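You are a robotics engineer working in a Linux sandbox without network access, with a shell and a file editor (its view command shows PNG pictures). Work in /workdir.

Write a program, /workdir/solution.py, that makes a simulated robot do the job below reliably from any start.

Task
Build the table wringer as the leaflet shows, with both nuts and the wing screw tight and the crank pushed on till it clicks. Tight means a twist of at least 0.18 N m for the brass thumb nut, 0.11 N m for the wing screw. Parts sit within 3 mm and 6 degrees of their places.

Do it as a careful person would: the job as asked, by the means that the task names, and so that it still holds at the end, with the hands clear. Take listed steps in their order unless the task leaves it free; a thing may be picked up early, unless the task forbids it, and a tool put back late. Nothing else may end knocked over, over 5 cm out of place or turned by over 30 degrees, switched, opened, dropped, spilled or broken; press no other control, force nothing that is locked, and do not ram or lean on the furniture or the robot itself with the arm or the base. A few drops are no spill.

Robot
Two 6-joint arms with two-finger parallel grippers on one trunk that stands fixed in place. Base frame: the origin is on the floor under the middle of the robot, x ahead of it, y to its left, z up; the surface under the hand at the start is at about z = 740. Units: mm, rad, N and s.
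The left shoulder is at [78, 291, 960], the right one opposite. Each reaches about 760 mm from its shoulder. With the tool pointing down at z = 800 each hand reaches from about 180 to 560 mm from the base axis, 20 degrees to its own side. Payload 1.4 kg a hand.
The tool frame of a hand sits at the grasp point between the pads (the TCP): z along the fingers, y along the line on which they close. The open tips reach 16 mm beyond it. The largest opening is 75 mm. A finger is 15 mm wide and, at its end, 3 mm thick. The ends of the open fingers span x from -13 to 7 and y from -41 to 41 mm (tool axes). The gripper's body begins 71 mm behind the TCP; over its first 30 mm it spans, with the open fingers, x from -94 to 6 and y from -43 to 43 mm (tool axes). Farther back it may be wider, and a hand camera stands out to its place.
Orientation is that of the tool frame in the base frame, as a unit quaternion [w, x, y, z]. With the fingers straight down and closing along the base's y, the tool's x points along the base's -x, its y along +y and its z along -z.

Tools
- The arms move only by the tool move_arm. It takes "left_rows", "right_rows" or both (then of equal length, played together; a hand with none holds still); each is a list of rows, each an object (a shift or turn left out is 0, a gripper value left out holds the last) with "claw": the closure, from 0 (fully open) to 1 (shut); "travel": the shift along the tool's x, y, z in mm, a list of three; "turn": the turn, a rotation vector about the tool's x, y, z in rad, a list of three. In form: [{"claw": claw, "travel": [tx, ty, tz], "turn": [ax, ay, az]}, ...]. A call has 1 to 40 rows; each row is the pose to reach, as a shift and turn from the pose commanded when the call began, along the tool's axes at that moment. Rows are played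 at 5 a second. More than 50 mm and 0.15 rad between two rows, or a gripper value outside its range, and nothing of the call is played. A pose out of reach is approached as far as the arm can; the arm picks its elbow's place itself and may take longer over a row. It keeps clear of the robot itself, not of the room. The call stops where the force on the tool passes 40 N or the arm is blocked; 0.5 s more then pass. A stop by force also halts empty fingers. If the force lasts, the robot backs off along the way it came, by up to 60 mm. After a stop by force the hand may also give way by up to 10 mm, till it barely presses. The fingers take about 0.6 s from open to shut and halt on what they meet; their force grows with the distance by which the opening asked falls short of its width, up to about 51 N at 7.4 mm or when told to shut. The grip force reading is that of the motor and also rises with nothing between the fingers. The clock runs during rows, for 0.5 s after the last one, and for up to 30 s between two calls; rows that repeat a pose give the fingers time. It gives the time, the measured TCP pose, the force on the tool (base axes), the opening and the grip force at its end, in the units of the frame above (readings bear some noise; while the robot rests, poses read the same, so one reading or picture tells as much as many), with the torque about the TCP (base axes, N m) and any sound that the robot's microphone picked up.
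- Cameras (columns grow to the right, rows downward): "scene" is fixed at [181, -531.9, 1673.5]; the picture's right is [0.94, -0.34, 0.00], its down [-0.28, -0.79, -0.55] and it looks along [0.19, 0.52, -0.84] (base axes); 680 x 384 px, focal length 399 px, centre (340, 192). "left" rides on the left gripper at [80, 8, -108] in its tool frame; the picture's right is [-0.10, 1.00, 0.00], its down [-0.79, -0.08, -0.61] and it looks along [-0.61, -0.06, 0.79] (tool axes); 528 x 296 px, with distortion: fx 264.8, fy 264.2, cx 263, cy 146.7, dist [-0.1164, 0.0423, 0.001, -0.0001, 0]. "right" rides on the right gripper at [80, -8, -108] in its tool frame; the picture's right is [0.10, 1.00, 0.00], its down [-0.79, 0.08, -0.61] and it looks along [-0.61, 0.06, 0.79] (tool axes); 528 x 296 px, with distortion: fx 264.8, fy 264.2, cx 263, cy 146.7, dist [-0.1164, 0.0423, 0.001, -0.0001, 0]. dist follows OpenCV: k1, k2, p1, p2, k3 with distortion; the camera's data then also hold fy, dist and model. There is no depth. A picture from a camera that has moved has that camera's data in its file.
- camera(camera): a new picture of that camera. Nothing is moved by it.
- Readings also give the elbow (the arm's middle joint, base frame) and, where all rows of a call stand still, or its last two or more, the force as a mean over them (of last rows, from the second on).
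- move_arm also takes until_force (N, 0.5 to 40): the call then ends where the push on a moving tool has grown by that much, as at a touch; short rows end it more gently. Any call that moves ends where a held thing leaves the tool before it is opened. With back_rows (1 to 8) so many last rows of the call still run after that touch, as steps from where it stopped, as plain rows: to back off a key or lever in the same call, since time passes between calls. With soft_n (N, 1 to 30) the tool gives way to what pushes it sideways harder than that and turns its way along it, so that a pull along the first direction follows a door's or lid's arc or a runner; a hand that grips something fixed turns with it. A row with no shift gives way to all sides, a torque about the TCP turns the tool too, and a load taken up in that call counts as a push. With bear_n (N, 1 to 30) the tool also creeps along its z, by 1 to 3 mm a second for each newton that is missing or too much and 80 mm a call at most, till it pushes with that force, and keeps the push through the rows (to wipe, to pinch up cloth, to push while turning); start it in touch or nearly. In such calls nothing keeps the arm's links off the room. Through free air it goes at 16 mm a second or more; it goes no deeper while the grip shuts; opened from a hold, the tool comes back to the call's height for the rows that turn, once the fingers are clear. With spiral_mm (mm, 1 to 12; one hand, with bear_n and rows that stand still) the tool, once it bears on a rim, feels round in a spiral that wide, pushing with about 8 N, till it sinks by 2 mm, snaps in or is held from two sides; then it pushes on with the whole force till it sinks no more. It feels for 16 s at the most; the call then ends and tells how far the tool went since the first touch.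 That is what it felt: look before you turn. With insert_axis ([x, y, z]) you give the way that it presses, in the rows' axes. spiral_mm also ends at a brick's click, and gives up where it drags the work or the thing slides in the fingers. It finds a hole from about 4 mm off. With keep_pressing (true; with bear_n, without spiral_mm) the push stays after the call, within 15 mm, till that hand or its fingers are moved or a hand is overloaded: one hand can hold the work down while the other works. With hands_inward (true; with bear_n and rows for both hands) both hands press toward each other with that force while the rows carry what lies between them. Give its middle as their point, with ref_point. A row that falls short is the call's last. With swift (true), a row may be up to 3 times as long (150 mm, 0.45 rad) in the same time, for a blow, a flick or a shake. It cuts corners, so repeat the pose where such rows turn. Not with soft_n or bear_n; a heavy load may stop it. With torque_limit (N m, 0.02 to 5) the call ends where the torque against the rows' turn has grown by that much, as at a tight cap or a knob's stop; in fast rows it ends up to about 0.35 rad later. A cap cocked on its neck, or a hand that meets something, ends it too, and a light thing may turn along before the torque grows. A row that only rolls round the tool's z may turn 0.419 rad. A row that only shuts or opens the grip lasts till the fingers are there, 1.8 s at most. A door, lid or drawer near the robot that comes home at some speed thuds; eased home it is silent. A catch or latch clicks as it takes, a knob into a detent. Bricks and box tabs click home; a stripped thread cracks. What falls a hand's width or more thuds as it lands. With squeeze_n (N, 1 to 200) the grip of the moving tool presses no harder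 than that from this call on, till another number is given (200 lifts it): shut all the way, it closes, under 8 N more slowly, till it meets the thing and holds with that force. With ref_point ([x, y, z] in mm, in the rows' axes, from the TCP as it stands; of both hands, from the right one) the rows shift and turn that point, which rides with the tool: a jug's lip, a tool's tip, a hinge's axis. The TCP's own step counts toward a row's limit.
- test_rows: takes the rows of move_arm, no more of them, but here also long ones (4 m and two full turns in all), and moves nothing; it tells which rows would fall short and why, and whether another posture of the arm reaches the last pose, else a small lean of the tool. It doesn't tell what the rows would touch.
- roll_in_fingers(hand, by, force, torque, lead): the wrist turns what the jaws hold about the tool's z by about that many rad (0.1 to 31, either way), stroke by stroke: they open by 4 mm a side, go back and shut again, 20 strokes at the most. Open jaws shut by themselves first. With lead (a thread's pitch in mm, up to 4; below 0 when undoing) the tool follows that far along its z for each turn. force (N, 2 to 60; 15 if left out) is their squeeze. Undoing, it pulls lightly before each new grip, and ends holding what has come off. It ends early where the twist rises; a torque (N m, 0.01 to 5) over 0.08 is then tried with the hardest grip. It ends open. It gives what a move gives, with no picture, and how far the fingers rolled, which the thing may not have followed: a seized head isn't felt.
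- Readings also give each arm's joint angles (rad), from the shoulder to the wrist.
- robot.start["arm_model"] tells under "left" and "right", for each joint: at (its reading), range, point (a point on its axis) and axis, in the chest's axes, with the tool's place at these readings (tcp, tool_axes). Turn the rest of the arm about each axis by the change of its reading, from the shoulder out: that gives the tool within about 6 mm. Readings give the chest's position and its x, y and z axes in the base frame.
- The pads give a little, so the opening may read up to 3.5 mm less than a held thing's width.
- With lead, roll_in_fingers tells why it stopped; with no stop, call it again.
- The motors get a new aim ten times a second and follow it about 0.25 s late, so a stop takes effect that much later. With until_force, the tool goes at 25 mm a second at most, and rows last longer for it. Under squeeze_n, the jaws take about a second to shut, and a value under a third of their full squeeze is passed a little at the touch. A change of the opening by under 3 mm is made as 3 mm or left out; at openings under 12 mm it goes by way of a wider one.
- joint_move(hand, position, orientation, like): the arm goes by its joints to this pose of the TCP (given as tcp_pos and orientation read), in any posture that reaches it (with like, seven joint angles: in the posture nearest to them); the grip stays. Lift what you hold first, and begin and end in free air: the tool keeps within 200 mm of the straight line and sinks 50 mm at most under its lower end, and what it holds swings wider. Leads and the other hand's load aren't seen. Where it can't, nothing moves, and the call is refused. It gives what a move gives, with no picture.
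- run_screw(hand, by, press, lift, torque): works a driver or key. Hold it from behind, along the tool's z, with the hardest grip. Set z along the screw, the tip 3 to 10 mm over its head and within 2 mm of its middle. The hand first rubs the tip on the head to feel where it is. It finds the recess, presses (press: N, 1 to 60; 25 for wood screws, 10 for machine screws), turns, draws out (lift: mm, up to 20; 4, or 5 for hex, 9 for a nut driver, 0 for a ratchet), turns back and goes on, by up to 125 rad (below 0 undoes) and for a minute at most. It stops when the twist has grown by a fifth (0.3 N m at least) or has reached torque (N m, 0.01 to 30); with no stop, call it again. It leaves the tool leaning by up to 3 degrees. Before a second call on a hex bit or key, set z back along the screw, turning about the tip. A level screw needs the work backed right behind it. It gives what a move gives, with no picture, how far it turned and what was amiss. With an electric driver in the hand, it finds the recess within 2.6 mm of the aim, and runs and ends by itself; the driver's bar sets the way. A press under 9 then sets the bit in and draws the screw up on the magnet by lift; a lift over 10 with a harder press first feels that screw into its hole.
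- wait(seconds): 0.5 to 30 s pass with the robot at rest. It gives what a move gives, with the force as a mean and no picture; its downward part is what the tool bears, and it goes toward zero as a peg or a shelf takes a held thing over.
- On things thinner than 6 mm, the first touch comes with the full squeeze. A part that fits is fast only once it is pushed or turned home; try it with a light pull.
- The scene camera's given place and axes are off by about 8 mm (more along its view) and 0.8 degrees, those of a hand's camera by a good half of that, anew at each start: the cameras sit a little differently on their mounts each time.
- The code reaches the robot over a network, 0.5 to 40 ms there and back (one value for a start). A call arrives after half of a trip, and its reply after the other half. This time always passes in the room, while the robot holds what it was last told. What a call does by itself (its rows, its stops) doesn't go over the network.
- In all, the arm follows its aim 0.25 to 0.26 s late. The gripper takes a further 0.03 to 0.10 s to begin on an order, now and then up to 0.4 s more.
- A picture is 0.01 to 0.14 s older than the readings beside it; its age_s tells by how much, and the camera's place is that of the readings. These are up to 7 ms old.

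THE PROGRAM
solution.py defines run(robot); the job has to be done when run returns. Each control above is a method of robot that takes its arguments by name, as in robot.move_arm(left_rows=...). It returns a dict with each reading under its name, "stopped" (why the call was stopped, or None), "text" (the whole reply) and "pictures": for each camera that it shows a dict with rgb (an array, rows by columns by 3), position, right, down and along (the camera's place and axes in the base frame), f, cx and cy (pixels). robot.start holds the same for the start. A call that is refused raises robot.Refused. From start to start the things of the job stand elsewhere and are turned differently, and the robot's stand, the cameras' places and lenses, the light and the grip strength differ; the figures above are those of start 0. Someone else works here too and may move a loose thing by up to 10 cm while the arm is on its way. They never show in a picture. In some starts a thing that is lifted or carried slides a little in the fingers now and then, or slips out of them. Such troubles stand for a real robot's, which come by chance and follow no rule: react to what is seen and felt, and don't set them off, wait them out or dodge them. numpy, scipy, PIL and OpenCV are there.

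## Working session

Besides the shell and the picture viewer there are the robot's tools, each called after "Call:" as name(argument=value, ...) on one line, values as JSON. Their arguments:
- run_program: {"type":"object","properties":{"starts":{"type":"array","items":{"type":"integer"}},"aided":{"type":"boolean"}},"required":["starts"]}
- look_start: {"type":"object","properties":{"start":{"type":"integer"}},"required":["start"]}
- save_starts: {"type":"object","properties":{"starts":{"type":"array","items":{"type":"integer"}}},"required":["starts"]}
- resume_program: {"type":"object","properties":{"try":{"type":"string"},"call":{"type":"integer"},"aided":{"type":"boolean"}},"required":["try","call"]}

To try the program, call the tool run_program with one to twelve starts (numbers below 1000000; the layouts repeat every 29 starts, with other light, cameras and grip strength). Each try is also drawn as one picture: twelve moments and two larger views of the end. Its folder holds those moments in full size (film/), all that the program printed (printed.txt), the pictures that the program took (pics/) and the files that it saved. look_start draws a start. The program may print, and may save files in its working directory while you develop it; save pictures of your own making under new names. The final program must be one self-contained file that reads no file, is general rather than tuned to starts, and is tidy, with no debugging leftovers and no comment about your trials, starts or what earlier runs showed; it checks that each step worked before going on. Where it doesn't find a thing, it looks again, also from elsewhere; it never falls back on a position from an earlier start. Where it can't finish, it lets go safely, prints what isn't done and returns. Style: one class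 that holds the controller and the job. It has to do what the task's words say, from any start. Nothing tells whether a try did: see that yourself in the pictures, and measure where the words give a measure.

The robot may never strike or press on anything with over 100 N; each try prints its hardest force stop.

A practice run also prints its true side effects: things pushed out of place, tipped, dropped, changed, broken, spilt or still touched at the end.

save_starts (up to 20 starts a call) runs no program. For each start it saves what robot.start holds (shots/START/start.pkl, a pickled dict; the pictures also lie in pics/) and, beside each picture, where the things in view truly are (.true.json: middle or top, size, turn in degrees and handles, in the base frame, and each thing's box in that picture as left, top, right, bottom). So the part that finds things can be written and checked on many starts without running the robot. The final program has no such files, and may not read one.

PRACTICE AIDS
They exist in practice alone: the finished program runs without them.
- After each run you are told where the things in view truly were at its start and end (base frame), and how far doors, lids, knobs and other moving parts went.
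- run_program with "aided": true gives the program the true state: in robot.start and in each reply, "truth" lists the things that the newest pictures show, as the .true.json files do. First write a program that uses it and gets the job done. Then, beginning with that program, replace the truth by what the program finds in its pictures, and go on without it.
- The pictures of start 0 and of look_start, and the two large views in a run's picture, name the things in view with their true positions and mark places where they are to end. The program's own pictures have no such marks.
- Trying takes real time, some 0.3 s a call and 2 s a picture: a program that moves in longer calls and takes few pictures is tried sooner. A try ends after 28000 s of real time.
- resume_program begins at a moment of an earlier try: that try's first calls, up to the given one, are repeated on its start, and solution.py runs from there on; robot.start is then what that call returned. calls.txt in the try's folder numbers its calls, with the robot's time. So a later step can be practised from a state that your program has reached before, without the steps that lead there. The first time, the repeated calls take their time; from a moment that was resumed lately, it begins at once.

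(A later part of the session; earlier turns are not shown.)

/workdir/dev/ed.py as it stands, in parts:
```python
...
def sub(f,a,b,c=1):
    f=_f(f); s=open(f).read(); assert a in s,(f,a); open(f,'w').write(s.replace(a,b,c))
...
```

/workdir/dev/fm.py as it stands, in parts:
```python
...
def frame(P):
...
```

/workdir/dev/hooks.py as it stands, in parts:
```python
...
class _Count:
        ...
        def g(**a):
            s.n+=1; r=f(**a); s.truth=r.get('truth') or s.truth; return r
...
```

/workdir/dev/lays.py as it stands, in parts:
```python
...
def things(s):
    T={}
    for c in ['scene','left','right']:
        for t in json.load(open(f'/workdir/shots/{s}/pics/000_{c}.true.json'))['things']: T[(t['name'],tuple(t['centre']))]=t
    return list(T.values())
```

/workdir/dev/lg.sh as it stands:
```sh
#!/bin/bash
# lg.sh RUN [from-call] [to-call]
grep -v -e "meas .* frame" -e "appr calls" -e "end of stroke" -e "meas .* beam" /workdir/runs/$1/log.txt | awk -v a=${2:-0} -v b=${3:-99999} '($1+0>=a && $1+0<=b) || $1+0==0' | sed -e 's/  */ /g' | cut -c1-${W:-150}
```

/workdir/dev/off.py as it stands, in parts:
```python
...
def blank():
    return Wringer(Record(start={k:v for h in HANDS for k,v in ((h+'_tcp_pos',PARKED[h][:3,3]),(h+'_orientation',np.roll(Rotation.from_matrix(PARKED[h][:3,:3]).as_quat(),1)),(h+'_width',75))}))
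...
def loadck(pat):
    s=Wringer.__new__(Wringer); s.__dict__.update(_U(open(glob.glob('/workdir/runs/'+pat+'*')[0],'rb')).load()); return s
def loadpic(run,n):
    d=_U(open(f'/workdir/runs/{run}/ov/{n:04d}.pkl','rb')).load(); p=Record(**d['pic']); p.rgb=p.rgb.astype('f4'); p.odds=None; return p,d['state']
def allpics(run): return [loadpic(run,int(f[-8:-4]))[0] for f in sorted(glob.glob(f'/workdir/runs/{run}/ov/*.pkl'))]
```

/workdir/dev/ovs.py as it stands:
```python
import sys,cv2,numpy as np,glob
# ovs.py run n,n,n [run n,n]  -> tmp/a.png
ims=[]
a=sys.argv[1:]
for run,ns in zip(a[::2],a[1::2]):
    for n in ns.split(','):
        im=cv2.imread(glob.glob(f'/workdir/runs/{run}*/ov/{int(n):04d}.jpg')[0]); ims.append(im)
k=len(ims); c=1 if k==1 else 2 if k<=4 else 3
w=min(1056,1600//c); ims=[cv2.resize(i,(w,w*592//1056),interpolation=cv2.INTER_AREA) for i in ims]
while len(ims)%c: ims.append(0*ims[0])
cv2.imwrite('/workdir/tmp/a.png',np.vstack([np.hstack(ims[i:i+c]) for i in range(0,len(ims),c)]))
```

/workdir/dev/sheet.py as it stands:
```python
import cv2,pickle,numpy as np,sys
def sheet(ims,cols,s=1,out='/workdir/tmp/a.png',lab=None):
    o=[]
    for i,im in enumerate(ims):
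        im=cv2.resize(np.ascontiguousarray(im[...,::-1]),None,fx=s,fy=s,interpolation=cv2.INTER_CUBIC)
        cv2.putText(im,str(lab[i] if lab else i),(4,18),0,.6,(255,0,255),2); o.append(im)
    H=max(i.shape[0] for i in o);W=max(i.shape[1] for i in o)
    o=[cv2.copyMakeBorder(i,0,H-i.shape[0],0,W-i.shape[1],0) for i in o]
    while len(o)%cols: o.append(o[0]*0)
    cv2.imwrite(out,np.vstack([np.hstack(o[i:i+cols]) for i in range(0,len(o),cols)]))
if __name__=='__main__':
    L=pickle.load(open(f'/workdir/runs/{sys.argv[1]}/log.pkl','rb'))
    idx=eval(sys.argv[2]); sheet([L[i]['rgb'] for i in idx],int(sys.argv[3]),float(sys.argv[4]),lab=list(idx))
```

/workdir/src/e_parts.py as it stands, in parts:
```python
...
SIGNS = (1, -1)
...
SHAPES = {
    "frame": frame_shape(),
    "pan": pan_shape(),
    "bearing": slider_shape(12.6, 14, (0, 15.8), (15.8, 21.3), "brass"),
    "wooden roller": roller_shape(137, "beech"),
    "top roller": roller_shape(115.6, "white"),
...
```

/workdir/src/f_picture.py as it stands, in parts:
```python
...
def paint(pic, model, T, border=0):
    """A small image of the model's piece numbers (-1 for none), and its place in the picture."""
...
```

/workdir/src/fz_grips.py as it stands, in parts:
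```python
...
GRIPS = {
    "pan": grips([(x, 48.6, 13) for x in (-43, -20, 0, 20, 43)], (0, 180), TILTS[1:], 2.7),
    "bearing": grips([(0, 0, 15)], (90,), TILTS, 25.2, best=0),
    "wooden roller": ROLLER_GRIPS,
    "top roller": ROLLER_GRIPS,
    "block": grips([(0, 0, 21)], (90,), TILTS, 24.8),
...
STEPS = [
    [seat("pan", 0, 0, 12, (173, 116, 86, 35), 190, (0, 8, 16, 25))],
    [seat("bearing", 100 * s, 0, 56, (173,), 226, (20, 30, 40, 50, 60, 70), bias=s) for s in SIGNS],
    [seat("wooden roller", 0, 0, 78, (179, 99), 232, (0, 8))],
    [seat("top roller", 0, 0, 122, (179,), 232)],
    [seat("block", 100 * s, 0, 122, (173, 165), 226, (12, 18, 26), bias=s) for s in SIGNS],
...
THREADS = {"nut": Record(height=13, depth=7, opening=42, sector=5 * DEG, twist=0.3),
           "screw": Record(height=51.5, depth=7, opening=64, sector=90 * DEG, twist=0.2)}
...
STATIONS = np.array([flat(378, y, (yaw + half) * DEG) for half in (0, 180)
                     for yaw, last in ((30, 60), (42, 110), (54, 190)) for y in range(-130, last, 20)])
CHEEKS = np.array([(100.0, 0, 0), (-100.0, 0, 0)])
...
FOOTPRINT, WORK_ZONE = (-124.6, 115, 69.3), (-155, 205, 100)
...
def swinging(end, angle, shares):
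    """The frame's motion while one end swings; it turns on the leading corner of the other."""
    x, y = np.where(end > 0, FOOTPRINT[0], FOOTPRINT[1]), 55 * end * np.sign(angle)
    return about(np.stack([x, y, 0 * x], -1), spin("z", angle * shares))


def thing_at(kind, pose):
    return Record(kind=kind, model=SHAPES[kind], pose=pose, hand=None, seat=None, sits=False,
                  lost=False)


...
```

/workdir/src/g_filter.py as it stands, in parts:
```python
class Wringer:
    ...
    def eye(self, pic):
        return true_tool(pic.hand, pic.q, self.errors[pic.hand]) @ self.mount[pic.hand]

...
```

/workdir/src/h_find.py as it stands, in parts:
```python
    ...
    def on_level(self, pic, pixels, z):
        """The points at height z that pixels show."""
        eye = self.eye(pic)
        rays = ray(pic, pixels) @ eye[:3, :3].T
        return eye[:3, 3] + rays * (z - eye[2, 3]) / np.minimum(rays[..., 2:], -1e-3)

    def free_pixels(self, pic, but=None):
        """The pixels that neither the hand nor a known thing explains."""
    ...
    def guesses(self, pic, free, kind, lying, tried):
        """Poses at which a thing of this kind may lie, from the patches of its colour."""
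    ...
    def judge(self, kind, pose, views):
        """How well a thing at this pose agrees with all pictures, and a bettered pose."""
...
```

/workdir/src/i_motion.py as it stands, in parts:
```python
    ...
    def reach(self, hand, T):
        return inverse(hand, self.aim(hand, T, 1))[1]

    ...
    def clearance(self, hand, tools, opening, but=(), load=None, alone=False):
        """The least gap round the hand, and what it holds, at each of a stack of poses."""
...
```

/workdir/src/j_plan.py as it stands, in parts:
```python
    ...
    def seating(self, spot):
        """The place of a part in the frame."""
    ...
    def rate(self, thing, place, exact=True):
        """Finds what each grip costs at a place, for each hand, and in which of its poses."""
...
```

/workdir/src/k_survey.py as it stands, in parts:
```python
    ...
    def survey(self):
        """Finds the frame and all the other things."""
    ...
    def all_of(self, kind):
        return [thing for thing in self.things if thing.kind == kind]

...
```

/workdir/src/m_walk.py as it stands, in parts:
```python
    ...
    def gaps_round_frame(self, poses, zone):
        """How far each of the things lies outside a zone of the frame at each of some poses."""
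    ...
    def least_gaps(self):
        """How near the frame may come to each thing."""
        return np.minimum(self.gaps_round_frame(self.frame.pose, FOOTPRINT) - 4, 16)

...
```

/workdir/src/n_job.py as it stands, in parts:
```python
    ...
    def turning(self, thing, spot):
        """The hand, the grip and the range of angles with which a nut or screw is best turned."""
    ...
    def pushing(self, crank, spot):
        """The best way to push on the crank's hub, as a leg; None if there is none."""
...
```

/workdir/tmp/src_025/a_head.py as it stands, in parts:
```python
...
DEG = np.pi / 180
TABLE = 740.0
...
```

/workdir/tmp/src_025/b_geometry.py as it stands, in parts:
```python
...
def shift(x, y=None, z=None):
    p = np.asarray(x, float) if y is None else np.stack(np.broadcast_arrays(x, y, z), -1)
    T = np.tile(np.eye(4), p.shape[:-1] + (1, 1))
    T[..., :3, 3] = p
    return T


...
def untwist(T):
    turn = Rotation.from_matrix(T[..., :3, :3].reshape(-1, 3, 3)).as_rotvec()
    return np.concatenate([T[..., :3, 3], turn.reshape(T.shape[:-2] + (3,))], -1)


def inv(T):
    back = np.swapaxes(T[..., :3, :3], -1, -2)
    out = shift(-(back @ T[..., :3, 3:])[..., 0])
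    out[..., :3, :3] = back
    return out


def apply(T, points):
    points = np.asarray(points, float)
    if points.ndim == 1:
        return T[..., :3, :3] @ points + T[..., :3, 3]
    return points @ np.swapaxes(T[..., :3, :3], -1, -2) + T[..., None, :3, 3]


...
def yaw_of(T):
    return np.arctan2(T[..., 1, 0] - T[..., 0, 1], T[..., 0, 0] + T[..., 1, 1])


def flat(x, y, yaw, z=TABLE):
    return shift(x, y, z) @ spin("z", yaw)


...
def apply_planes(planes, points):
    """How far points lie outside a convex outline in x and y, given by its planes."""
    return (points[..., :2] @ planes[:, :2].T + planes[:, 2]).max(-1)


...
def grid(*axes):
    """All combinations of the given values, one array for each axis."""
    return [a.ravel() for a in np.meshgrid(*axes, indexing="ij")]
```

```bash
cd /workdir/dev; export OMP_NUM_THREADS=1; cat > t1.py <<'E'
from off import *
s=loadck('035_start72/ck*crash')
for t in s.things:
    if t.seat or t.kind=='collar': print(t.kind,untwist(inv(s.frame.pose)@t.pose)*(1,1,1,57,57,57),t.lost)
sp=STEPS[7][1]
th=[t for t in s.all_of('collar') if not t.seat][0]; pl=s.seating(sp); g=GRIPS['collar']
s.rate(th,pl); print(pl.rated)
tools=(pl.poses[:,None]@g.poses).reshape(-1,4,4); tools=tools[s.reach('left',tools)>.1]
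print(s.clearance('left',tools,25,[th],alone=True).max())
for t in s.things:
    if t.seat or t is s.frame: print(t.kind,s.clearance('left',tools,25,[o for o in s.things if o is not t],alone=True).max())
E
python3 t1.py 2>&1 | cut -c1-200; W=200 ./lg.sh 035_start72 600 700 | grep -v creep; grep "meas.*beam" ../runs/035_start72/log.txt | tail; grep -E "collar" ../runs/035_start70/log.txt | cut -c1-140 | tail -12
```

```text
beam [ -0.81   1.14 175.14   0.     0.    -0.  ] False
spring [  0.     0.   139.22   0.     0.   179.07] False
wooden roller [ 0.    0.   78.17 30.84  0.    0.  ] False
pan [ 0.    0.   13.56  0.    0.   -0.  ] False
top roller [  0.     0.   121.25   8.95   0.    -0.  ] False
collar [100.   -16.5  192.42   0.     0.   -14.92] False
collar [282.73 376.23   0.     0.     0.   140.36] False
block [101.     0.   121.77   0.     0.   179.07] False
block [-101.    -0.   122.1    0.     0.     0. ] False
bearing [-101.     -0.     55.94    0.      0.      0.  ] False
bearing [101.     0.    53.16   0.     0.     0.  ] False
[[inf inf inf inf inf inf inf inf]
 [inf inf inf inf inf inf inf inf]]
1.7389111359914144
frame 7.694835604154147
beam 1.7389111359914144
spring 26.0
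wooden roller 26.0
pan 26.0
top roller 26.0
collar 26.0
block 26.0
block 26.0
bearing 26.0
bearing 26.0
614 980s GAUGE 614 spring [ 1.4 -0.8 -2.8] 1.00/93 [ 0.1 0.3 179.6]
614 980s CK spring cpu 109
614 980s INSTALL beam [ 0. 0. 173.]
614 980s PLAN beam left cost 2.3 tilt -10 lean 0 at [-0.3 0. 10. ] [310.4 538.7 740. ] -> [356.1 86.5 913. ] cpu 0.1
622 995s shut 54.0 [0.3, -0.3, 2.3]
624 997s load 624 beam share 0.92 n 104 w 54.0 [-0.6 -0. 0. ] [-0.2 -0. 0. ]
627 1006s load 627 beam share 0.92 n 102 w 54.0 [ 0.1 0.1 -1. ] [-0.4 0.5 0.3]
642 1022s GAUGE 642 beam [-1.4 1.1 2.1] 0.95/172 [ 0.1 -0.1 -0.1]
642 1022s CK beam cpu 110
642 1022s INSTALL collar [100. -16.5 189. ]
642 1022s PLAN collar right cost 2.5 tilt 10 lean 0 at [-0.1 0. 11. ] [ 311.7 -221.3 740. ] -> [ 340. -120. 740.] cpu 0.5
642 1022s PLAN collar left cost 4.6 tilt 0 lean 0 at [ 0. 0. 11.] [ 340. -120. 740.] -> [268.1 36.6 929. ] cpu 0.5
647 1035s meas 647 collar share 0.89 n 66 sur 0 [-0.3 0.2 0.1] [0. 0. 0.]
651 1040s shut 18.0 [-0.3, 1.4, 4.8]
653 1042s load 653 collar share 1.00 n 57 w 18.0 [-0.5 0. -0. ] [-0. 0.6 0. ]
655 1044s load 655 collar share 0.99 n 57 w 18.0 [-0.4 0. -0.2] [-0. 0.6 0. ]
660 1050s meas 660 collar share 0.92 n 75 sur 0 [0.2 0. 0.1] [ 0. -0. 0.]
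660 1050s PLAN collar left cost 4.1 tilt 0 lean 0 at [ 0. 0. 11.] [ 340.2 -120. 740. ] -> [268.1 36.6 929. ] cpu 0.4
664 1065s meas 664 collar share 0.93 n 63 sur 1 [ 1.3 -0.5 -0.1] [ 0. -0. 0.]
669 1072s shut 18.9 [1.6, -2.1, 4.4]
671 1074s load 671 collar share 0.41 n 55 w 18.9 [ 0. 0. -0.] [0. 0. 0.]
673 1077s load 673 collar share 0.79 n 55 w 18.9 [-1.8 0. -0.7] [-0. 0.3 -0. ]
682 1088s WIGGLE True [-2.4 0.2 23.4]
690 1096s GAUGE 690 collar [-0.9 1.7 3.4] 0.77/54 [ -0.6 -1.6 -15. ]
690 1096s CK collar cpu 114
690 1096s INSTALL collar [-100. 16.5 189. ]
690 1096s SETBACK the place of the collar is out of reach
690 1096s INSTALL collar [-100. 16.5 189. ]
690 1096s SETBACK the place of the collar is out of reach
690 1096s INSTALL collar [-100. 16.5 189. ]
690 1096s SETBACK the place of the collar is out of reach
690 1096s INSTALL collar [-100. 16.5 189. ]
690 1096s SETBACK the place of the collar is out of reach
690 1096s INSTALL collar [-100. 16.5 189. ]
690 1096s SETBACK the place of the collar is out of reach
Traceback (most recent call last):
 File "solution.py", line 2644, in run
 try: script(s)
 ~~~~~~^^^
 File "solution.py", line 2648, in script
 def script(s): s.job()
 ~~~~~^^
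 File "solution.py", line 2635, in job
 for sp in L[n-getattr(s,'redo',0):upto]: s.persist(s.install,sp)
 ~~~~~~~~~^^^^^^^^^^^^^^
 File "solution.py", line 2496, in persist
 return action(*arguments)
 File "solution.py", line 2628, in install
 try: super().install(sp)
 ~~~~~~~~~~~~~~~^^^^
 File "solution.py", line 2463, in install
 leg, self.clicked = self.bring(thing, self.seating(spot)), False
 ~~~~~~~~~~^^^^^^^^^^^^^^^^^^^^^^^^^^^
 File "solution.py", line 2172, in bring
 leg = self.plan(thing, goal)[0]
 ~~~~~~~~~^^^^^^^^^^^^^
 File "solution.py", line 2589, in plan
 t=_t.process_time(); L=super().plan(th,goal,*a,**k); g=GRIPS[th.kind]
 ~~~~~~~~~~~~^^^^^^^^^^^^^^^^
 File "solution.py", line 1620, in plan
 raise Setback(f"the place of the {thing.kind} is out of reach")
<run_path>.Setback: the place of the collar is out of reach

690 1096s CK crash cpu 116
47 92s   meas 47 beam share 0.98 n 199 sur 3  [-2.8 -3.4 -1.1] [-0.   0.1 -0. ]
61 113s   meas 61 beam share 0.98 n 197 sur 1  [-0.6 -2.1 -0.3] [-0.  -0.  -0.5]
618 990s   meas 618 beam share 0.99 n 194 sur 0  [-0.8 -0.6  0.1] [-0.  -0.  -0.1]
642 1022s   meas 642 beam share 0.94 n 177 sur 8  [-1.2  1.   1.8] [ 0.1  0.  -0.1]
673 1077s   meas 673 beam share 0.96 n 80 sur 2  [-0.3  0.6 -0.1] [ 0.  0. -0.]
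690 1096s   meas 690 beam share 0.96 n 57 sur 1  [-0.3  0.1 -0.2] [-0.  0. -0.]
242 482s   meas 242 collar share 0.18 n 74 sur 4 BAD [-4.8 -2.7 -2.1] [-0.1  0.2 -0. ]
242 482s   meas 242 collar share 0.23 n 75 sur 7 BAD [-7.1  7.  -1. ] [-0.   0.1  0.2]
244 484s   meas 244 collar share 0.82 n 30 sur 0  [-0.  -0.1 -0.2] [-0.  0. -0.]
```

```bash
cd /workdir; export OMP_NUM_THREADS=1; W=200 dev/lg.sh 035_start70 236 245 | head -20; ls runs/035_start70/ov | tail -6;  python3 dev/ovs.py 035_start70 242,244; grep -i -A25 "truly" runs/035_start70/printed.txt | head -5
```

```text
240 462s frame [ 422.7 -139.2] -136 miss [15.3 2.3 0. ] [0. 0. 0.]
240 462s CK swing cpu 111
242 482s meas 242 collar share 0.18 n 74 sur 4 BAD [-4.8 -2.7 -2.1] [-0.1 0.2 -0. ]
242 482s meas 242 collar share 0.23 n 75 sur 7 BAD [-7.1 7. -1. ] [-0. 0.1 0.2]
242 482s RECOVER
244 484s meas 244 collar share 0.82 n 30 sur 0 [-0. -0.1 -0.2] [-0. 0. -0.]
244 484s CK placed cpu 132
244 484s INSTALL pan [ 0. 0. 12.]
244 484s SETBACK no grips lead the pan to its place
244 484s INSTALL pan [ 0. 0. 12.]
244 484s SETBACK no grips lead the pan to its place
244 484s INSTALL pan [ 0. 0. 12.]
244 484s SETBACK no grips lead the pan to its place
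244 484s INSTALL pan [ 0. 0. 12.]
244 484s SETBACK no grips lead the pan to its place
244 484s INSTALL pan [ 0. 0. 12.]
244 484s SETBACK no grips lead the pan to its place
Traceback (most recent call last):
 File "solution.py", line 2644, in run
 try: script(s)
0240.jpg
0240.pkl
0242.jpg
0242.pkl
0244.jpg
0244.pkl
```

View /workdir/tmp/a.png

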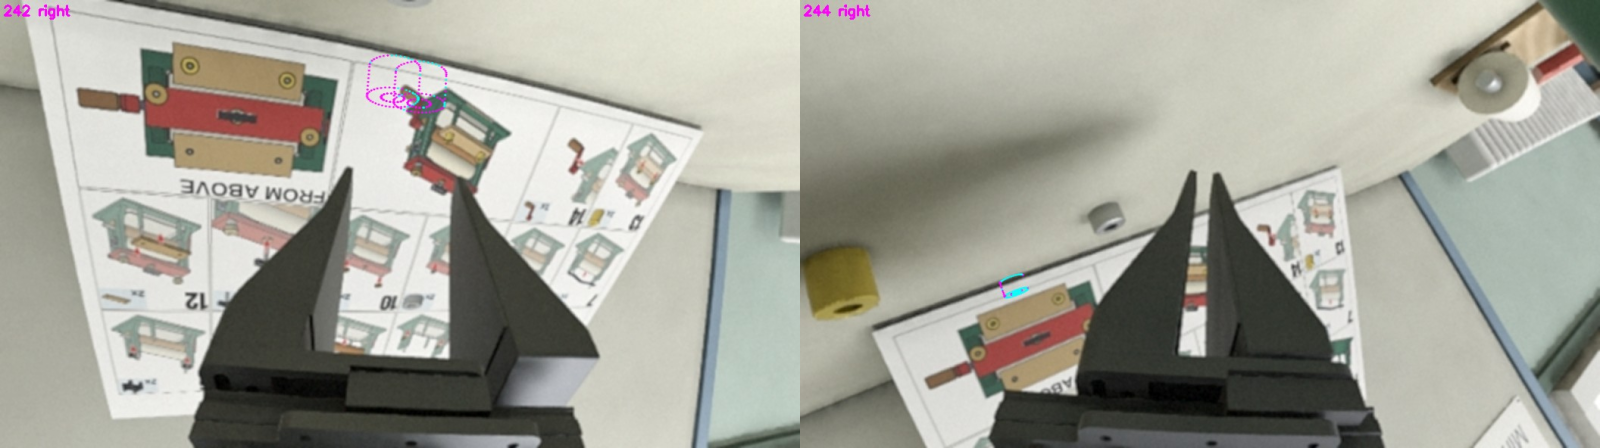

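```bash
cd /workdir/dev; export OMP_NUM_THREADS=1; cat > t1.py <<'E'
from off import *
s=loadck('035_start70/ck*crash')
for n,px in ((244,(153,108)),(244,(107,143)),(242,(203,0))):
    p,st=loadpic('035_start70',n); s.errors=st['errors']; print(s.on_level(p,np.array(px,float),746), s.eye(p)[:3,3])
print([ (t.kind,t.pose[:3,3].round()) for t in st['things'] if t.kind in('collar','leaflet')], yaw_of(s.all_of('leaflet')[0].pose)/DEG)
p,st=loadpic('035_start70',244); s.errors=st['errors']; s.things=st['things']
free=s.free_pixels(p)
for pose in s.guesses(p,free,'collar',np.eye(4),[]): print(pose[:3,3], s.judge('collar',pose,[(p,free)])[0])
print(s.judge('collar',shift(*s.on_level(p,np.array((153,108.)),746)[:2],740),[(p,free)]))
print(p.odds['hole'][104:116,148:160].round(1))
E
python3 t1.py 2>&1 | cut -c1-200; sed -n '/^def colour_odds/,/^def seek/p' ../src/f_picture.py | head -120; grep -n "COLOURS" -A14 ../src/d_shapes.py ../src/f_picture.py | head -30
```

```text
[ 662.53 -176.76  746.  ] [ 508.31 -201.43  828.32]
[ 694.99 -209.06  746.  ] [ 508.31 -201.43  828.32]
[ 671.7  -179.25  746.  ] [ 578.54 -185.38  805.79]
Traceback (most recent call last):
  File "/workdir/dev/t1.py", line 5, in <module>
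    print([ (t.kind,t.pose[:3,3].round()) for t in st['things'] if t.kind in('collar','leaflet')], yaw_of(s.all_of('leaflet')[0].pose)/DEG)
                                                                                                          ~~~~~~~~~~~~~~~~~~~^^^
IndexError: list index out of range
def colour_odds(pic, ground):
    """For each stuff, a map of how much likelier it is than the table.

    `ground` marks the pixels that should mostly show the table."""
    logs = np.log(cv2.GaussianBlur(pic.rgb, (0, 0), 0.7) + 8)
    tone = np.stack([logs[..., 0] - logs[..., 1], logs[..., 2] - logs[..., 1], logs.mean(2)], -1)
    rows, columns = np.mgrid[:pic.size[1], :pic.size[0]]
    u, v = (columns - pic.centre[0]) / 264, (rows - pic.centre[1]) / 264
    terms = np.stack([1 + 0 * u, u, v, u * u + v * v], -1).astype("f4")
    pick = (ground if ground.sum() > 2000 else ~pic.hidden) & (rows % 3 == 0) & (columns % 3 == 0)
    tones, rows = tone[pick], terms[pick]
    slack = np.array([0.025, 0.03, 0.15])
    seeds = tones[::max(len(tones) // 80, 1)]
    alike = norm((tones - seeds[:, None]) / slack) < 1.2
    table = np.r_[[seeds[alike.sum(1).argmax()]], np.zeros((3, 3))]
    for _ in range(4):
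        good = norm((tones - rows @ table) / slack) < 1.5
        A = rows[good]
        table = np.linalg.solve(A.T @ A + np.diag([1e-6, 10, 10, 10]), A.T @ tones[good])
    tone -= terms @ table.astype("f4")

    def likeness(mean, spread):
        return np.exp(-0.5 * (((tone - np.float32(mean)) / np.float32(spread)) ** 2).sum(-1))

    likes = {stuff: np.max([likeness(c, (0.05 + 0.2 * abs(c[0]), 0.06 + 0.18 * abs(c[1]),
                                         0.3 if c[2] < 0.05 else 0.17)) for c in colours], 0)
             for stuff, colours in COLOURS.items()}
    bare = np.maximum(3 * likeness((0, 0, 0), (0.035, 0.04, 0.1)),
                      0.7 * likeness((0, -0.03, -0.3), (0.04, 0.05, 0.2)))
    rest = np.log(bare + 0.02 + 0.12 * np.max(list(likes.values()), 0))
    return {stuff: np.clip(np.log(like + 0.02) - rest, -2, 2) for stuff, like in likes.items()}


def paint(pic, model, T, border=0):
    """A small image of the model's piece numbers (-1 for none), and its place in the picture."""
    order = np.argsort(-norm(apply(T, model.middles)))
    hulls = {}
    for k in order:
        corners = model.pieces[k].corners
        if model.radii[k] > 120:
            corners = np.concatenate([corners + (c - corners) * f for c in corners
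                                      for f in (0, 0.25, 0.5)])
        points = apply(T, corners)
        points = points[points[:, 2] > 15]
        if len(points) > 2:
            hulls[k] = np.clip(project(pic, points), -150, pic.size + 150)
    if not hulls:
        return np.full((1, 1), -1, "i2"), np.array([-99, -99])
    pixels = np.concatenate(list(hulls.values()))
    origin = np.floor(pixels.min(0)).astype(int) - border
    image = np.full(np.ceil(pixels.max(0) - origin).astype(int)[::-1] + border + 1, -1, "i2")
    for k, hull in hulls.items():
        hull = hull - origin
        hull -= 0.35 * unit(hull - hull.mean(0))
        cv2.fillConvexPoly(image, cv2.convexHull((8 * hull).round().astype("i4")), int(k), shift=3)
    return image, origin


def cut_out(image, origin, shape):
    """A window of an image, with zeros where it lies outside."""
    place = np.float32([[1, 0, -origin[0]], [0, 1, -origin[1]]])
    return cv2.warpAffine(image, place, (int(shape[1]), int(shape[0])), flags=cv2.INTER_NEAREST)


def match_colours(pic, free, model, T, window):
    """Slides a model over the picture's free pixels, by up to `window`, to where its colours are.

    Gives the pose there, the summed and the mean odds, and the share of it that is in sight."""
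    image, origin = paint(pic, model, T, 4)
    stuffs, body = model.stuffs[image], (image >= 0).astype("f4")
    corner, shape = origin - window, np.add(image.shape, 2 * window)
    free = cut_out(free, corner, shape)
    rim = cv2.dilate(body, np.ones((9, 9))) - cv2.dilate(body, np.ones((3, 3)))
    gain = np.zeros((2 * window + 1,) * 2, "f4")
    for stuff in set(model.stuffs) & set(COLOURS):
        odds = cut_out(pic.odds[stuff], corner, shape) * free
        gain += cv2.matchTemplate(odds, (stuffs == stuff).astype("f4"), cv2.TM_CCORR)
        if stuff == model.stuffs[0] and stuff != "steel":
            gain -= cv2.matchTemplate(np.maximum(odds, 0), rim, cv2.TM_CCORR)
    row, column = np.unravel_index(gain.argmax(), gain.shape)
    area = (free[row:row + image.shape[0], column:column + image.shape[1]] * body).sum()
    middle = origin + np.array(image.shape[::-1]) / 2
    a, b = unit(ray(pic, [middle, middle + (column - window, row - window)]))
    return Record(T=twist(np.r_[0, 0, 0, np.cross(a, b)]) @ T, gain=gain.max(), area=area,
                  colour=gain.max() / max(area, 20), sight=area / max(body.sum(), 1))


../src/f_picture.py:226:COLOURS = {
../src/f_picture.py-227-    "green": ((-0.38, -0.16, -1.4), (-0.54, -0.12, -0.75), (-0.3, -0.04, -0.4)),
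../src/f_picture.py-228-    "red": ((0.8, -0.06, -1.2), (0.8, 0.02, -0.5), (0.4, 0.06, -0.05)),
../src/f_picture.py-229-    "blue": ((-0.2, 0.25, -1.1), (-0.18, 0.3, -0.45), (-0.1, 0.22, 0.05)),
../src/f_picture.py-230-    "black": ((0, 0.02, -2.1), (-0.02, 0.03, -1.5), (-0.05, 0.11, -1.0)),
../src/f_picture.py-231-    "brass": ((0.24, -0.6, -1.3), (0.24, -0.7, -0.85), (0.18, -0.52, -0.5), (0.13, -0.33, 0)),
../src/f_picture.py-232-    "yellow": ((0.14, -0.85, -0.87), (0.11, -0.69, -0.34), (0.08, -0.45, -0.05)),
../src/f_picture.py-233-    "wood": ((0.19, -0.32, -0.85), (0.17, -0.25, -0.33), (0.12, -0.16, 0)),
../src/f_picture.py-234-    "beech": ((0.35, -0.37, -1.05), (0.3, -0.3, -0.45), (0.22, -0.16, -0.1)),
../src/f_picture.py-235-    "steel": ((-0.02, 0.02, -0.85), (-0.03, 0.06, -0.35), (-0.02, 0.11, 0.1)),
../src/f_picture.py-236-    "hole": ((0.1, -0.05, -2.2), (0.2, -0.35, -1.5), (0, 0, -1.3)),
../src/f_picture.py-237-    "white": ((0, 0.07, 0.42), (0.01, 0.03, 0.25), (0, 0.1, 0.14)),
../src/f_picture.py-238-    "paper": ((0, 0.08, 0.35), (0, 0.06, 0.1)),
../src/f_picture.py-239-}
../src/f_picture.py-240-
--
../src/f_picture.py:268:             for stuff, colours in COLOURS.items()}
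../src/f_picture.py-269-    bare = np.maximum(3 * likeness((0, 0, 0), (0.035, 0.04, 0.1)),
../src/f_picture.py-270-                      0.7 * likeness((0, -0.03, -0.3), (0.04, 0.05, 0.2)))
../src/f_picture.py-271-    rest = np.log(bare + 0.02 + 0.12 * np.max(list(likes.values()), 0))
../src/f_picture.py-272-    return {stuff: np.clip(np.log(like + 0.02) - rest, -2, 2) for stuff, like in likes.items()}
../src/f_picture.py-273-
../src/f_picture.py-274-
../src/f_picture.py-275-def paint(pic, model, T, border=0):
../src/f_picture.py-276-    """A small image of the model's piece numbers (-1 for none), and its place in the picture."""
../src/f_picture.py-277-    order = np.argsort(-norm(apply(T, model.middles)))
../src/f_picture.py-278-    hulls = {}
../src/f_picture.py-279-    for k in order:
../src/f_picture.py-280-        corners = model.pieces[k].corners
../src/f_picture.py-281-        if model.radii[k] > 120:
```

```bash
cd /workdir/dev; export OMP_NUM_THREADS=1; cat > t1.py <<'E'
from off import *
for f in sorted(glob.glob('/workdir/runs/023*/ck*survey.pkl')+glob.glob('/workdir/runs/035*/ck*survey.pkl')):
    s=loadck(f[14:]); o=f[14:32]
    for k in ('frame','leaflet','cradle','holder'):
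        t=s.all_of(k); o+=f' {k} '+(str(t[0].pose[:2,3].round().astype(int))+' %d'%(yaw_of(t[0].pose)/DEG) if t else 'NONE')
    print(o,s.table[:,2].round())
s=loadck('035_start70/ck*survey'); P=allpics('035_start70')[:16]
s.things=[s.frame]
views=[(p,s.free_pixels(p)) for p in P]
for p,free in views:
    for pose in s.guesses(p,free,'leaflet',np.eye(4),[]): print(p.n,pose[:3,3],yaw_of(pose)/DEG,s.judge('leaflet',pose,views)[0])
E
python3 t1.py 2>&1 | cut -c1-200; cd ..; python3 dev/ovs.py 035_start70 $(ls runs/035_start70/ov/*.jpg | sed -n '4p;5p;12p;13p' | sed 's/.*\/0*//; s/.jpg//' | paste -sd,)
```

```text
023_start58/ck0044 frame [528 117] 68 leaflet [689  26] 0 cradle [524 456] -101 holder [ 416 -257] 1 [-756.  211. -544.]
023_start60/ck0044 frame [504 163] 162 leaflet [673  79] 0 cradle [595 432] -83 holder [ 392 -279] 0 [-744.  203. -576.]
023_start61/ck0044 frame [524  71] 169 leaflet [680  79] -1 cradle [583 399] -85 holder [ 401 -328] 0 [-699.  219. -593.]
023_start62/ck0044 frame [574  22] -104 leaflet [747 -47] 2 cradle [572 328] -88 holder [ 462 -364] 0 [-642.  268. -640.]
023_start63/ck0063 frame [499 175] 91 leaflet [658 150] 3 cradle [539 503] -97 holder [ 410 -225] 0 [-778.  217. -499.]
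023_start64/ck0044 frame [402  98] 91 leaflet [649  98] 0 cradle [452 416] -98 holder [ 356 -276] 0 [-737.  161. -567.]
023_start65/ck0044 frame [459  60] -67 leaflet [616 143] 0 cradle [465 373] -89 holder [ 348 -325] 0 [-677.  145. -587.]
023_start66/ck0044 frame [563 266] 97 leaflet [702 333] 0 cradle [518 570] -107 holder [ 397 -126] 0 [-879.  211. -387.]
023_start68/ck0044 frame [438 131] -89 leaflet [632 172] -2 cradle [458 490] -95 holder [ 355 -227] 0 [-782.  179. -496.]
023_start69/ck0044 frame [570  45] 84 leaflet [690 -62] -3 cradle [545 372] -61 holder [ 407 -364] 1 [-652.  213. -629.]
035_start70/ck0074 frame [577 -91] -96 leaflet NONE cradle [605 217] -107 holder [ 512 -425] 0 [-595.  317. -696.]
035_start71/ck0044 frame [614 165] 76 leaflet [742 145] 2 cradle [571 463] -94 holder [ 452 -224] 0 [-781.  262. -495.]
035_start72/ck0044 frame [471  61] -89 leaflet [707 -39] 2 cradle [522 399] -87 holder [ 412 -325] 0 [-700.  218. -598.]
035_start73/ck0044 frame [508 190] -20 leaflet [683 180] 0 cradle [551 495] -65 holder [ 399 -217] 0 [-790.  199. -489.]
41 [855.21 116.67 740.  ] 7.499999999999999 0.2572924780565862
```

View /workdir/tmp/a.png

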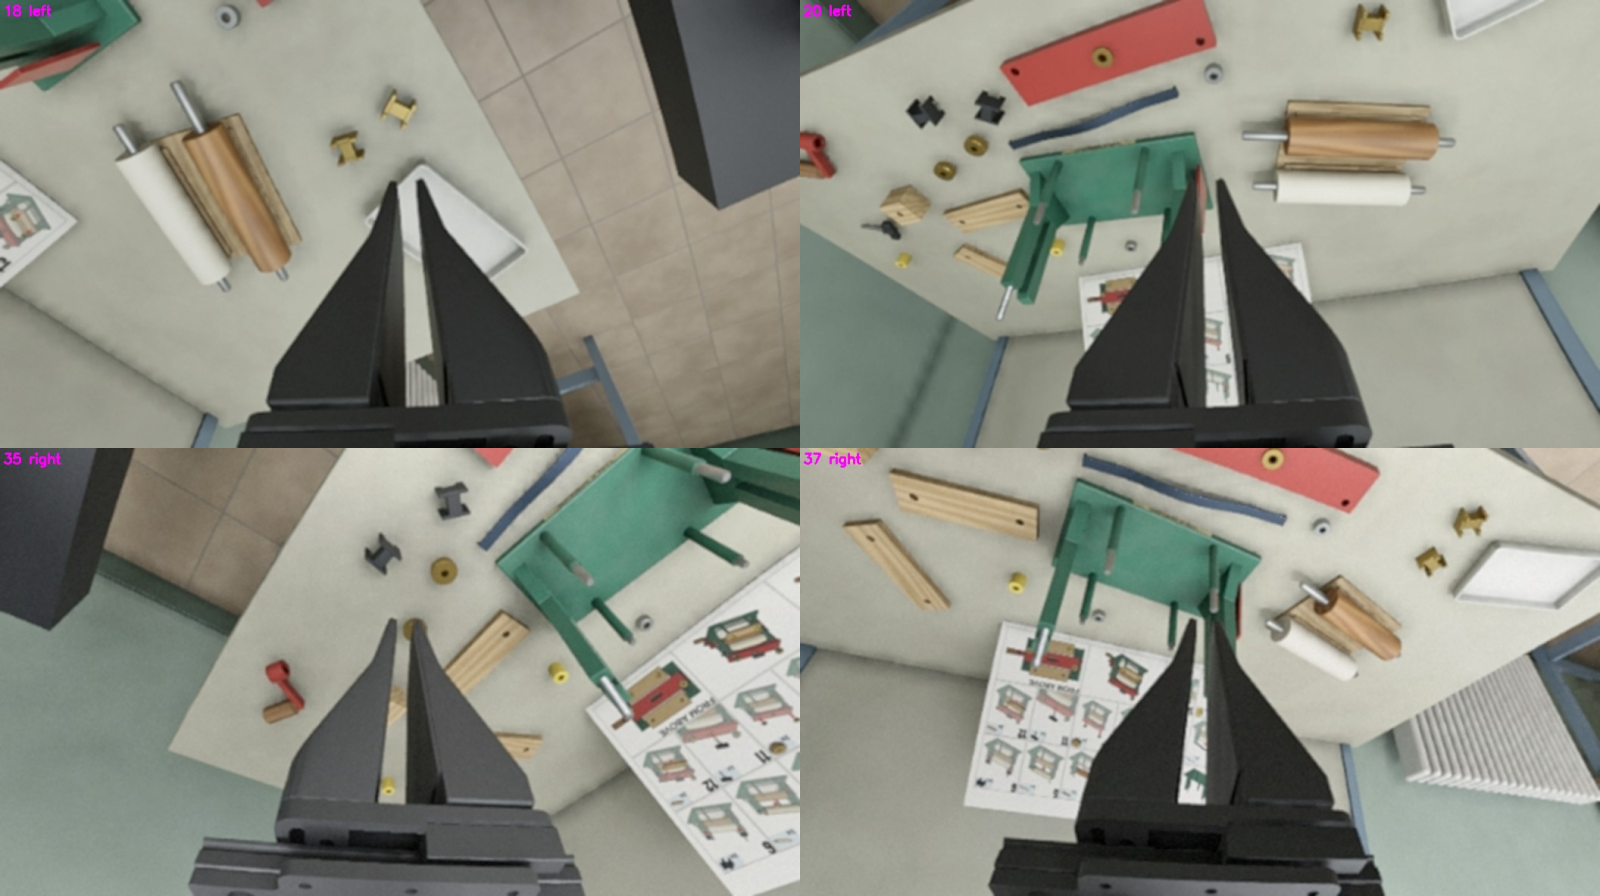

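```bash
cd /workdir/dev; export OMP_NUM_THREADS=1; cat > t1.py <<'E'
from off import *
s=loadck('035_start70/ck*survey'); P=allpics('035_start70')[:16]
s.things=[s.frame]; kind='leaflet'; model=SHAPES[kind]
ims=[]
for pic in P:
    free=s.free_pixels(pic); eye=s.eye(pic); middle=model.middle
    mask = ((pic.odds['paper'] > 0.3) & (free > 0)).astype("u1"); mask = cv2.morphologyEx(mask, cv2.MORPH_CLOSE, np.ones((15,15)))
    _, _, stats, centres = cv2.connectedComponentsWithStats(mask)
    for area, centre in zip(stats[1:, cv2.CC_STAT_AREA], centres[1:]):
        if area<2500: continue
        point = s.on_level(pic, centre, TABLE + 0.6 * middle[2]); place=shift(point[0],point[1],TABLE)
        image, _ = paint(pic, model, inv(eye) @ place @ shift(-middle * (1, 1, 0)))
        print(pic.n,area,centre.round(),point.round(),round(area/max((image>=0).sum(),1),2))
    if pic.n in(20,35,37,39): ims.append(np.clip(pic.odds['paper']*60+128,0,255).astype('u1'))
cv2.imwrite('../tmp/a.png',np.vstack([np.hstack(ims[:2]),np.hstack(ims[2:])]))
E
python3 t1.py 2>&1 | cut -c1-200
```

```text
12 4862 [194.  90.] [354. 404. 821.] 0.05
12 5572 [ 27. 235.] [913.  41. 821.] 0.16
14 10068 [ 45. 189.] [1006.  -46.  821.] 0.5
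16 5361 [226.  39.] [389. 385. 821.] 0.05
22 5324 [478.  53.] [355. 346. 821.] 0.05
24 2548 [337.  18.] [402. 350. 821.] 0.02
24 8028 [485. 220.] [835.  35. 821.] 0.16
26 4026 [291.  94.] [369. 457. 821.] 0.03
29 6168 [ 35. 246.] [  728. -1347.   821.] 0.45
29 6449 [483. 250.] [901. -60. 821.] 0.2
31 14336 [461. 200.] [1004.   -3.  821.] 0.81
31 7161 [ 31. 236.] [ 1813. -2435.   821.] 3.25
35 16169 [482. 196.] [ 974. -169.  821.] 0.37
37 6802 [163. 175.] [ 945. -183.  821.] 0.36
41 12663 [ 40. 196.] [881. -24. 821.] 0.29
```

View /workdir/tmp/a.png

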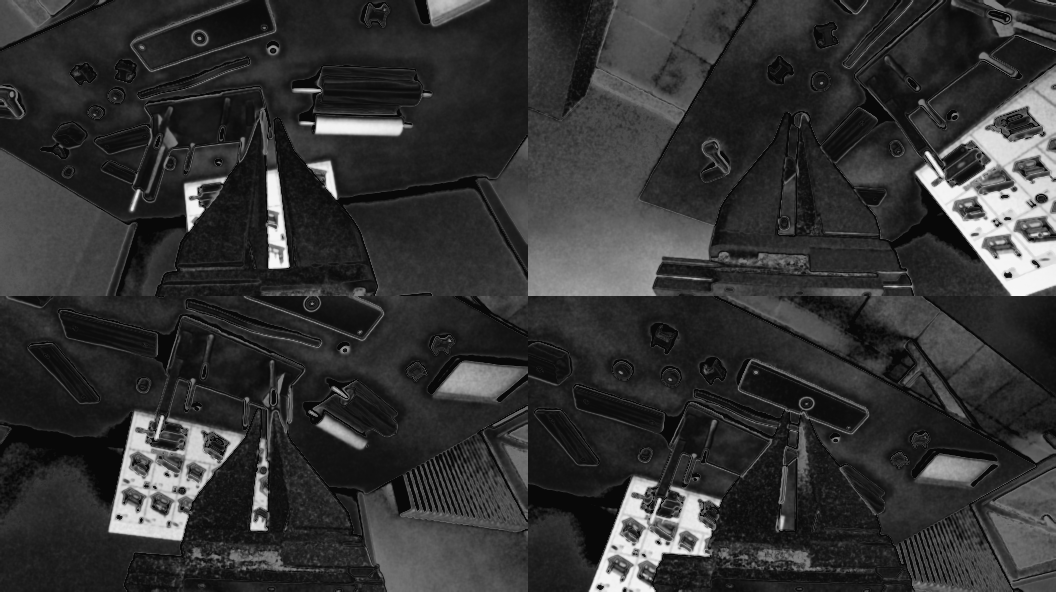

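```bash
cd /workdir/dev; export OMP_NUM_THREADS=1; grep -E "walks|SWING|PLAN" ../runs/035_start71/log.txt | cut -c1-200; cat > t1.py <<'E'
from off import *
s=loadck('035_start71/ck*crash')
for t in s.things: print(t.kind,t.pose[:2,3].round(),round(yaw_of(t.pose)/DEG),end='; ')
print(); print(s.least_gaps().round(), s.gaps_round_frame(s.frame.pose,FOOTPRINT).round())
ends, angles = grid(SIGNS, np.r_[-50:0:5, 5:51:5] * DEG)
motions = swinging(ends[:, None], angles[:, None], np.linspace(0, 1, 5))
sw=s.frame.pose@motions
print(s.table, apply_planes(s.table, apply(sw, CHEEKS)).max((1, 2)).round())
print(apply(s.frame.pose,CHEEKS))
print(apply_planes(s.table,apply(STATIONS,CHEEKS)).max(1).round())
E
python3 t1.py 2>&1 | cut -c1-700; sed -n '/^def sample/,/^def hand_mask/p' ../src/f_picture.py; sed -n 40,66p ../src/d_shapes.py
```

```text
44 55s walks 884 (9.7, [(-1, -45), (-1, 35), (1, 35), (-1, -45)], ['beam', 'spring', 'guide', 'block', 'nut'], array([383., 128.]), 57)
44 55s PLAN beam right cost 2.2 tilt 10 lean 0 at [-19.7   0.   10. ] [311.7 147.1 740. ] -> [ 520. -420.  740.] cpu 0.1
61 112s PLAN spring left cost 2.0 tilt 10 lean 0 at [ 0.5  0.  16. ] [375.2  98.4 740. ] -> [310. 570. 740.] cpu 0.0
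79 144s PLAN guide right cost 2.1 tilt 20 lean 0 at [ 0.7  0.  13.1] [429.7  97.  740. ] -> [ 370. -180.  740.] cpu 0.1
95 169s PLAN block left cost 2.0 tilt 10 lean 0 at [ 0.  0. 21.] [450.9 190.4 740. ] -> [370. 360. 740.] cpu 0.0
111 192s PLAN nut right cost 2.0 tilt 20 lean 0 at [ 0.7  0.  11.1] [460.6  45.3 740. ] -> [ 430. -150.  740.] cpu 0.1
117 207s walks 84 (5.7, [(-1, -45), (-1, 35), (1, 35), (-1, -45)], ['nut'], array([382., 128.]), 57)
117 207s PLAN nut right cost 2.0 tilt 10 lean 0 at [ 0.3  0.  11. ] [411.4  27.5 740. ] -> [ 340. -450.  740.] cpu 0.1
133 238s SWING 1 35 left 15 [100.   22.2 165.4] [107.3 107.3 -33.8]
147 264s walks 97 (3.6, [(1, 50), (1, 30), (-1, 40)], [], array([379., 166.]), -126)
147 264s SWING 1 50 left 53.2 [105.2   0.  165.4] [-171.7    0.    54.1]
160 297s walks 52 (3.3, [(-1, 10), (1, 30), (-1, 30)], [], array([379., 170.]), -125)
160 297s SWING -1 10 left 53.2 [-94.8   0.  165.4] [-171.7    0.    54.1]
172 321s walks 35 (2.6, [(1, 30), (-1, 30)], [], array([377., 166.]), -125)
172 321s SWING 1 30 left 15 [100.  -20.1 166.5] [-116.4  116.4   20.5]
184 351s walks 0
184 351s walks 0
184 351s walks 0
184 351s walks 0
frame [376. 113.] -156; leaflet [741. 145.] 2; beam [ 521. -420.] 0; spring [310. 569.] 90; pan [396. 495.] 92; wooden roller [530. 470.] -94; top roller [612. 461.] 86; crank [ 303. -215.] -91; board [ 608. -145.] 81; board [ 389. -346.] 2; guide [ 370. -179.] 0; holder [ 450. -224.] 0; collar [ 294. -140.] 0; nut [ 460. -103.] 0; screw [ 424. -101.] -112; block [370. 360.] 150; guide [460. -50.] 0; nut [ 341. -449.] 0; bearing [446. 340.] 79; collar [678. -68.] 0; bearing [293. 414.] 56; block [286. -57.] 59; cradle [569. 462.] -94; 
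[16. 16. 16. 16. 16. 16. 16. 16. 16. 16. 16. 16. 16. 16. 16. 16. 16. 16. 16. 16. 16. 16. 16.] [ 64. 224. 412. 266. 183. 119. 180. 218. 185. 327. 185. 240. 134. 149.  90. 151. 103. 441. 101. 225. 222.  53. 164.]
[[  -0.02    1.   -781.39]
 [  -1.      0.    261.53]
 [   0.02   -1.   -494.74]] [ 25.  24.  24.  24.  23.  19.  14.   7.  -2. -12. -23. -23. -23. -23. -23. -23. -23. -23. -23. -23. -23. -23. -23. -23. -23. -23. -23. -23. -23. -23. -23. -23. -23. -23. -23. -23. -23. -23. -23.
 -23.]
[[284.9   72.42 740.  ]
 [467.84 153.24 740.  ]]
[-30. -30. -30. -30. -30. -30. -30. -30. -30. -30. -42. -42. -42. -42. -42. -42. -42. -42. -42. -42. -42. -42. -58. -58. -58. -58. -58. -58. -58. -58. -58. -58. -58. -58. -58. -58. -58. -58. -30.
 -30. -30. -30. -30. -30. -30. -30. -30. -30. -42. -42. -42. -42. -42. -42. -42. -42. -42. -42. -42. -42. -58. -58. -58. -58. -58. -58. -58. -58. -58. -58. -58. -58. -58. -58. -58. -58.]
def sample(image, pixels):
    at = np.asarray(pixels, "f4").reshape(len(pixels), -1, 2)
    out = cv2.remap(image, at[..., 0], at[..., 1], cv2.INTER_LINEAR,
                    borderMode=cv2.BORDER_REPLICATE)
    return out.reshape(pixels.shape[:-1] + image.shape[2:])


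def in_view(pic, points):
    """Which points (in the camera's axes) fall on the picture, clear of the hand."""
    pixels = project(pic, points)
    seen = (points[..., 2] > 20) & ((pixels > 3) & (pixels < pic.size - 4)).all(-1)
    column, row = pixels[seen].round().astype(int).T
    seen[seen] = ~pic.hidden[row, column]
    return seen


def hand_mask(pic, mount, width):

def along(a, b, step):
    """Evenly spaced points of a line, and its direction at each."""
    count = int(norm(b - a) / step + 0.43)
    return (a + np.outer((np.arange(count) + 0.5) / max(count, 1), b - a),
            np.tile(unit(b - a), (count, 1)))


def solid(pieces, step=3.0, rocking=0.0):
    """A model with edge points `step` apart; where it lies, it may rock about its own z."""
    edges = [along(a, b, step) for piece in pieces for a, b in piece.lines]
    for a, b, r0, r1, A in (piece.round for piece in pieces if piece.round):
        for centre, r in ((a, r0), (b, r1)):
            count = max(12, int(2 * np.pi * r / step))
            t = (np.arange(count) + 0.3) * 2 * np.pi / count
            edges.append((centre + r * np.c_[np.cos(t), np.sin(t), 0 * t] @ A.T,
                          np.c_[-np.sin(t), np.cos(t), 0 * t] @ A.T))
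    middles = np.array([(p.corners.max(0) + p.corners.min(0)) / 2 for p in pieces])
    corners = np.concatenate([p.corners for p in pieces])
    low, high = corners.min(0), corners.max(0)
    return Record(pieces=pieces, step=step, corners=corners, low=low, high=high,
                  middle=(low + high) / 2, radius=norm(high - low) / 2, field=None,
                  slack=np.diag([0] * 5 + [rocking ** 2]),
                  points=np.concatenate([e[0] for e in edges]),
                  directions=np.concatenate([e[1] for e in edges]),
                  stuffs=np.array([p.stuff for p in pieces] + [""]), middles=middles,
                  radii=np.array([norm(p.corners - m).max() for p, m in zip(pieces, middles)]))
```

```bash
cd /workdir; export OMP_NUM_THREADS=1; cat dev/ed.py; PYTHONPATH=dev python3 - <<'E'
from ed import *
sub('fz_grips','(173, 116, 86, 35), 190,','(173, 116, 86, 35), 232,')
E
cd dev; cat > map2.py <<'E'
from off import *
s=blank()
def worst(pose):
    s.frame=thing_at('frame',pose); s.things=[s.frame]; W=(0,'')
    for spot in (spot for step in STEPS for spot in step):
        part = thing_at(spot.kind, pose @ spot.pose); s.things.append(part)
        r=s.rate(part, s.seating(spot)).rated; c=r.min()
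        if 'roller' in spot.kind: c=max(c,min(r[0].min(),9)-1)
        if spot.kind in THREADS and not s.turning(part, spot): c=9.5
        if spot.kind=='crank':
            p=s.pushing(part, spot); c=max(c,p.cost if p else 9.6)
        W=max(W,(min(c,9.9),spot.kind))
        if W[0]>6: break
    return '%.1f%s'%(W[0],{'bearing':'e','block':'k','beam':'m','board':'d','collar':'c','crank':'C','spring':'S'}.get(W[1],W[1][0]))
half=int(sys.argv[1])
for x in (380,410,440,350):
    for yaw in (25,35,45,55,65):
        print(x,yaw+half,' '.join(worst(flat(x,y,(yaw+half)*DEG)) for y in range(-200,241,55)),flush=True)
E
nohup python3 map2.py 0 > ../tmp/map0.txt 2>&1 &
nohup python3 map2.py 180 > ../tmp/map180.txt 2>&1 &
sleep 120; cat ../tmp/map0.txt ../tmp/map180.txt
```

```text
import os
def _f(f): return '/workdir/'+f if '/' in f else f'/workdir/src/{f}.py'
def sub(f,a,b,c=1):
    f=_f(f); s=open(f).read(); assert a in s,(f,a); open(f,'w').write(s.replace(a,b,c))
def cut(f,a,b,new):
    f=_f(f); s=open(f).read(); i=s.index(a); j=s.index(b,i) if b else len(s); open(f,'w').write(s[:i]+new+s[j:])
380 25 9.9e 2.2e 2.2e 2.2e 2.2e 2.2e 2.2e 2.2d 2.1d
380 35 2.0d 2.2e 2.2e 2.2e 2.2e 2.2e 2.2e 2.2e 2.2d
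380 45 2.1d 2.1d 2.2e 2.2e 2.2e 2.4e 2.8e 2.2e 2.2e
380 205 9.9e 2.2e 2.2e 9.6C 9.6C 9.6C 9.6C 9.6C 9.6C
380 215 2.2e 2.2e 2.2e 2.2e 2.2e 9.6C 9.6C 9.6C 9.6C
380 225 2.1d 2.2e 2.2e 2.2e 2.2e 2.3e 2.5e 2.2e 2.2e
```

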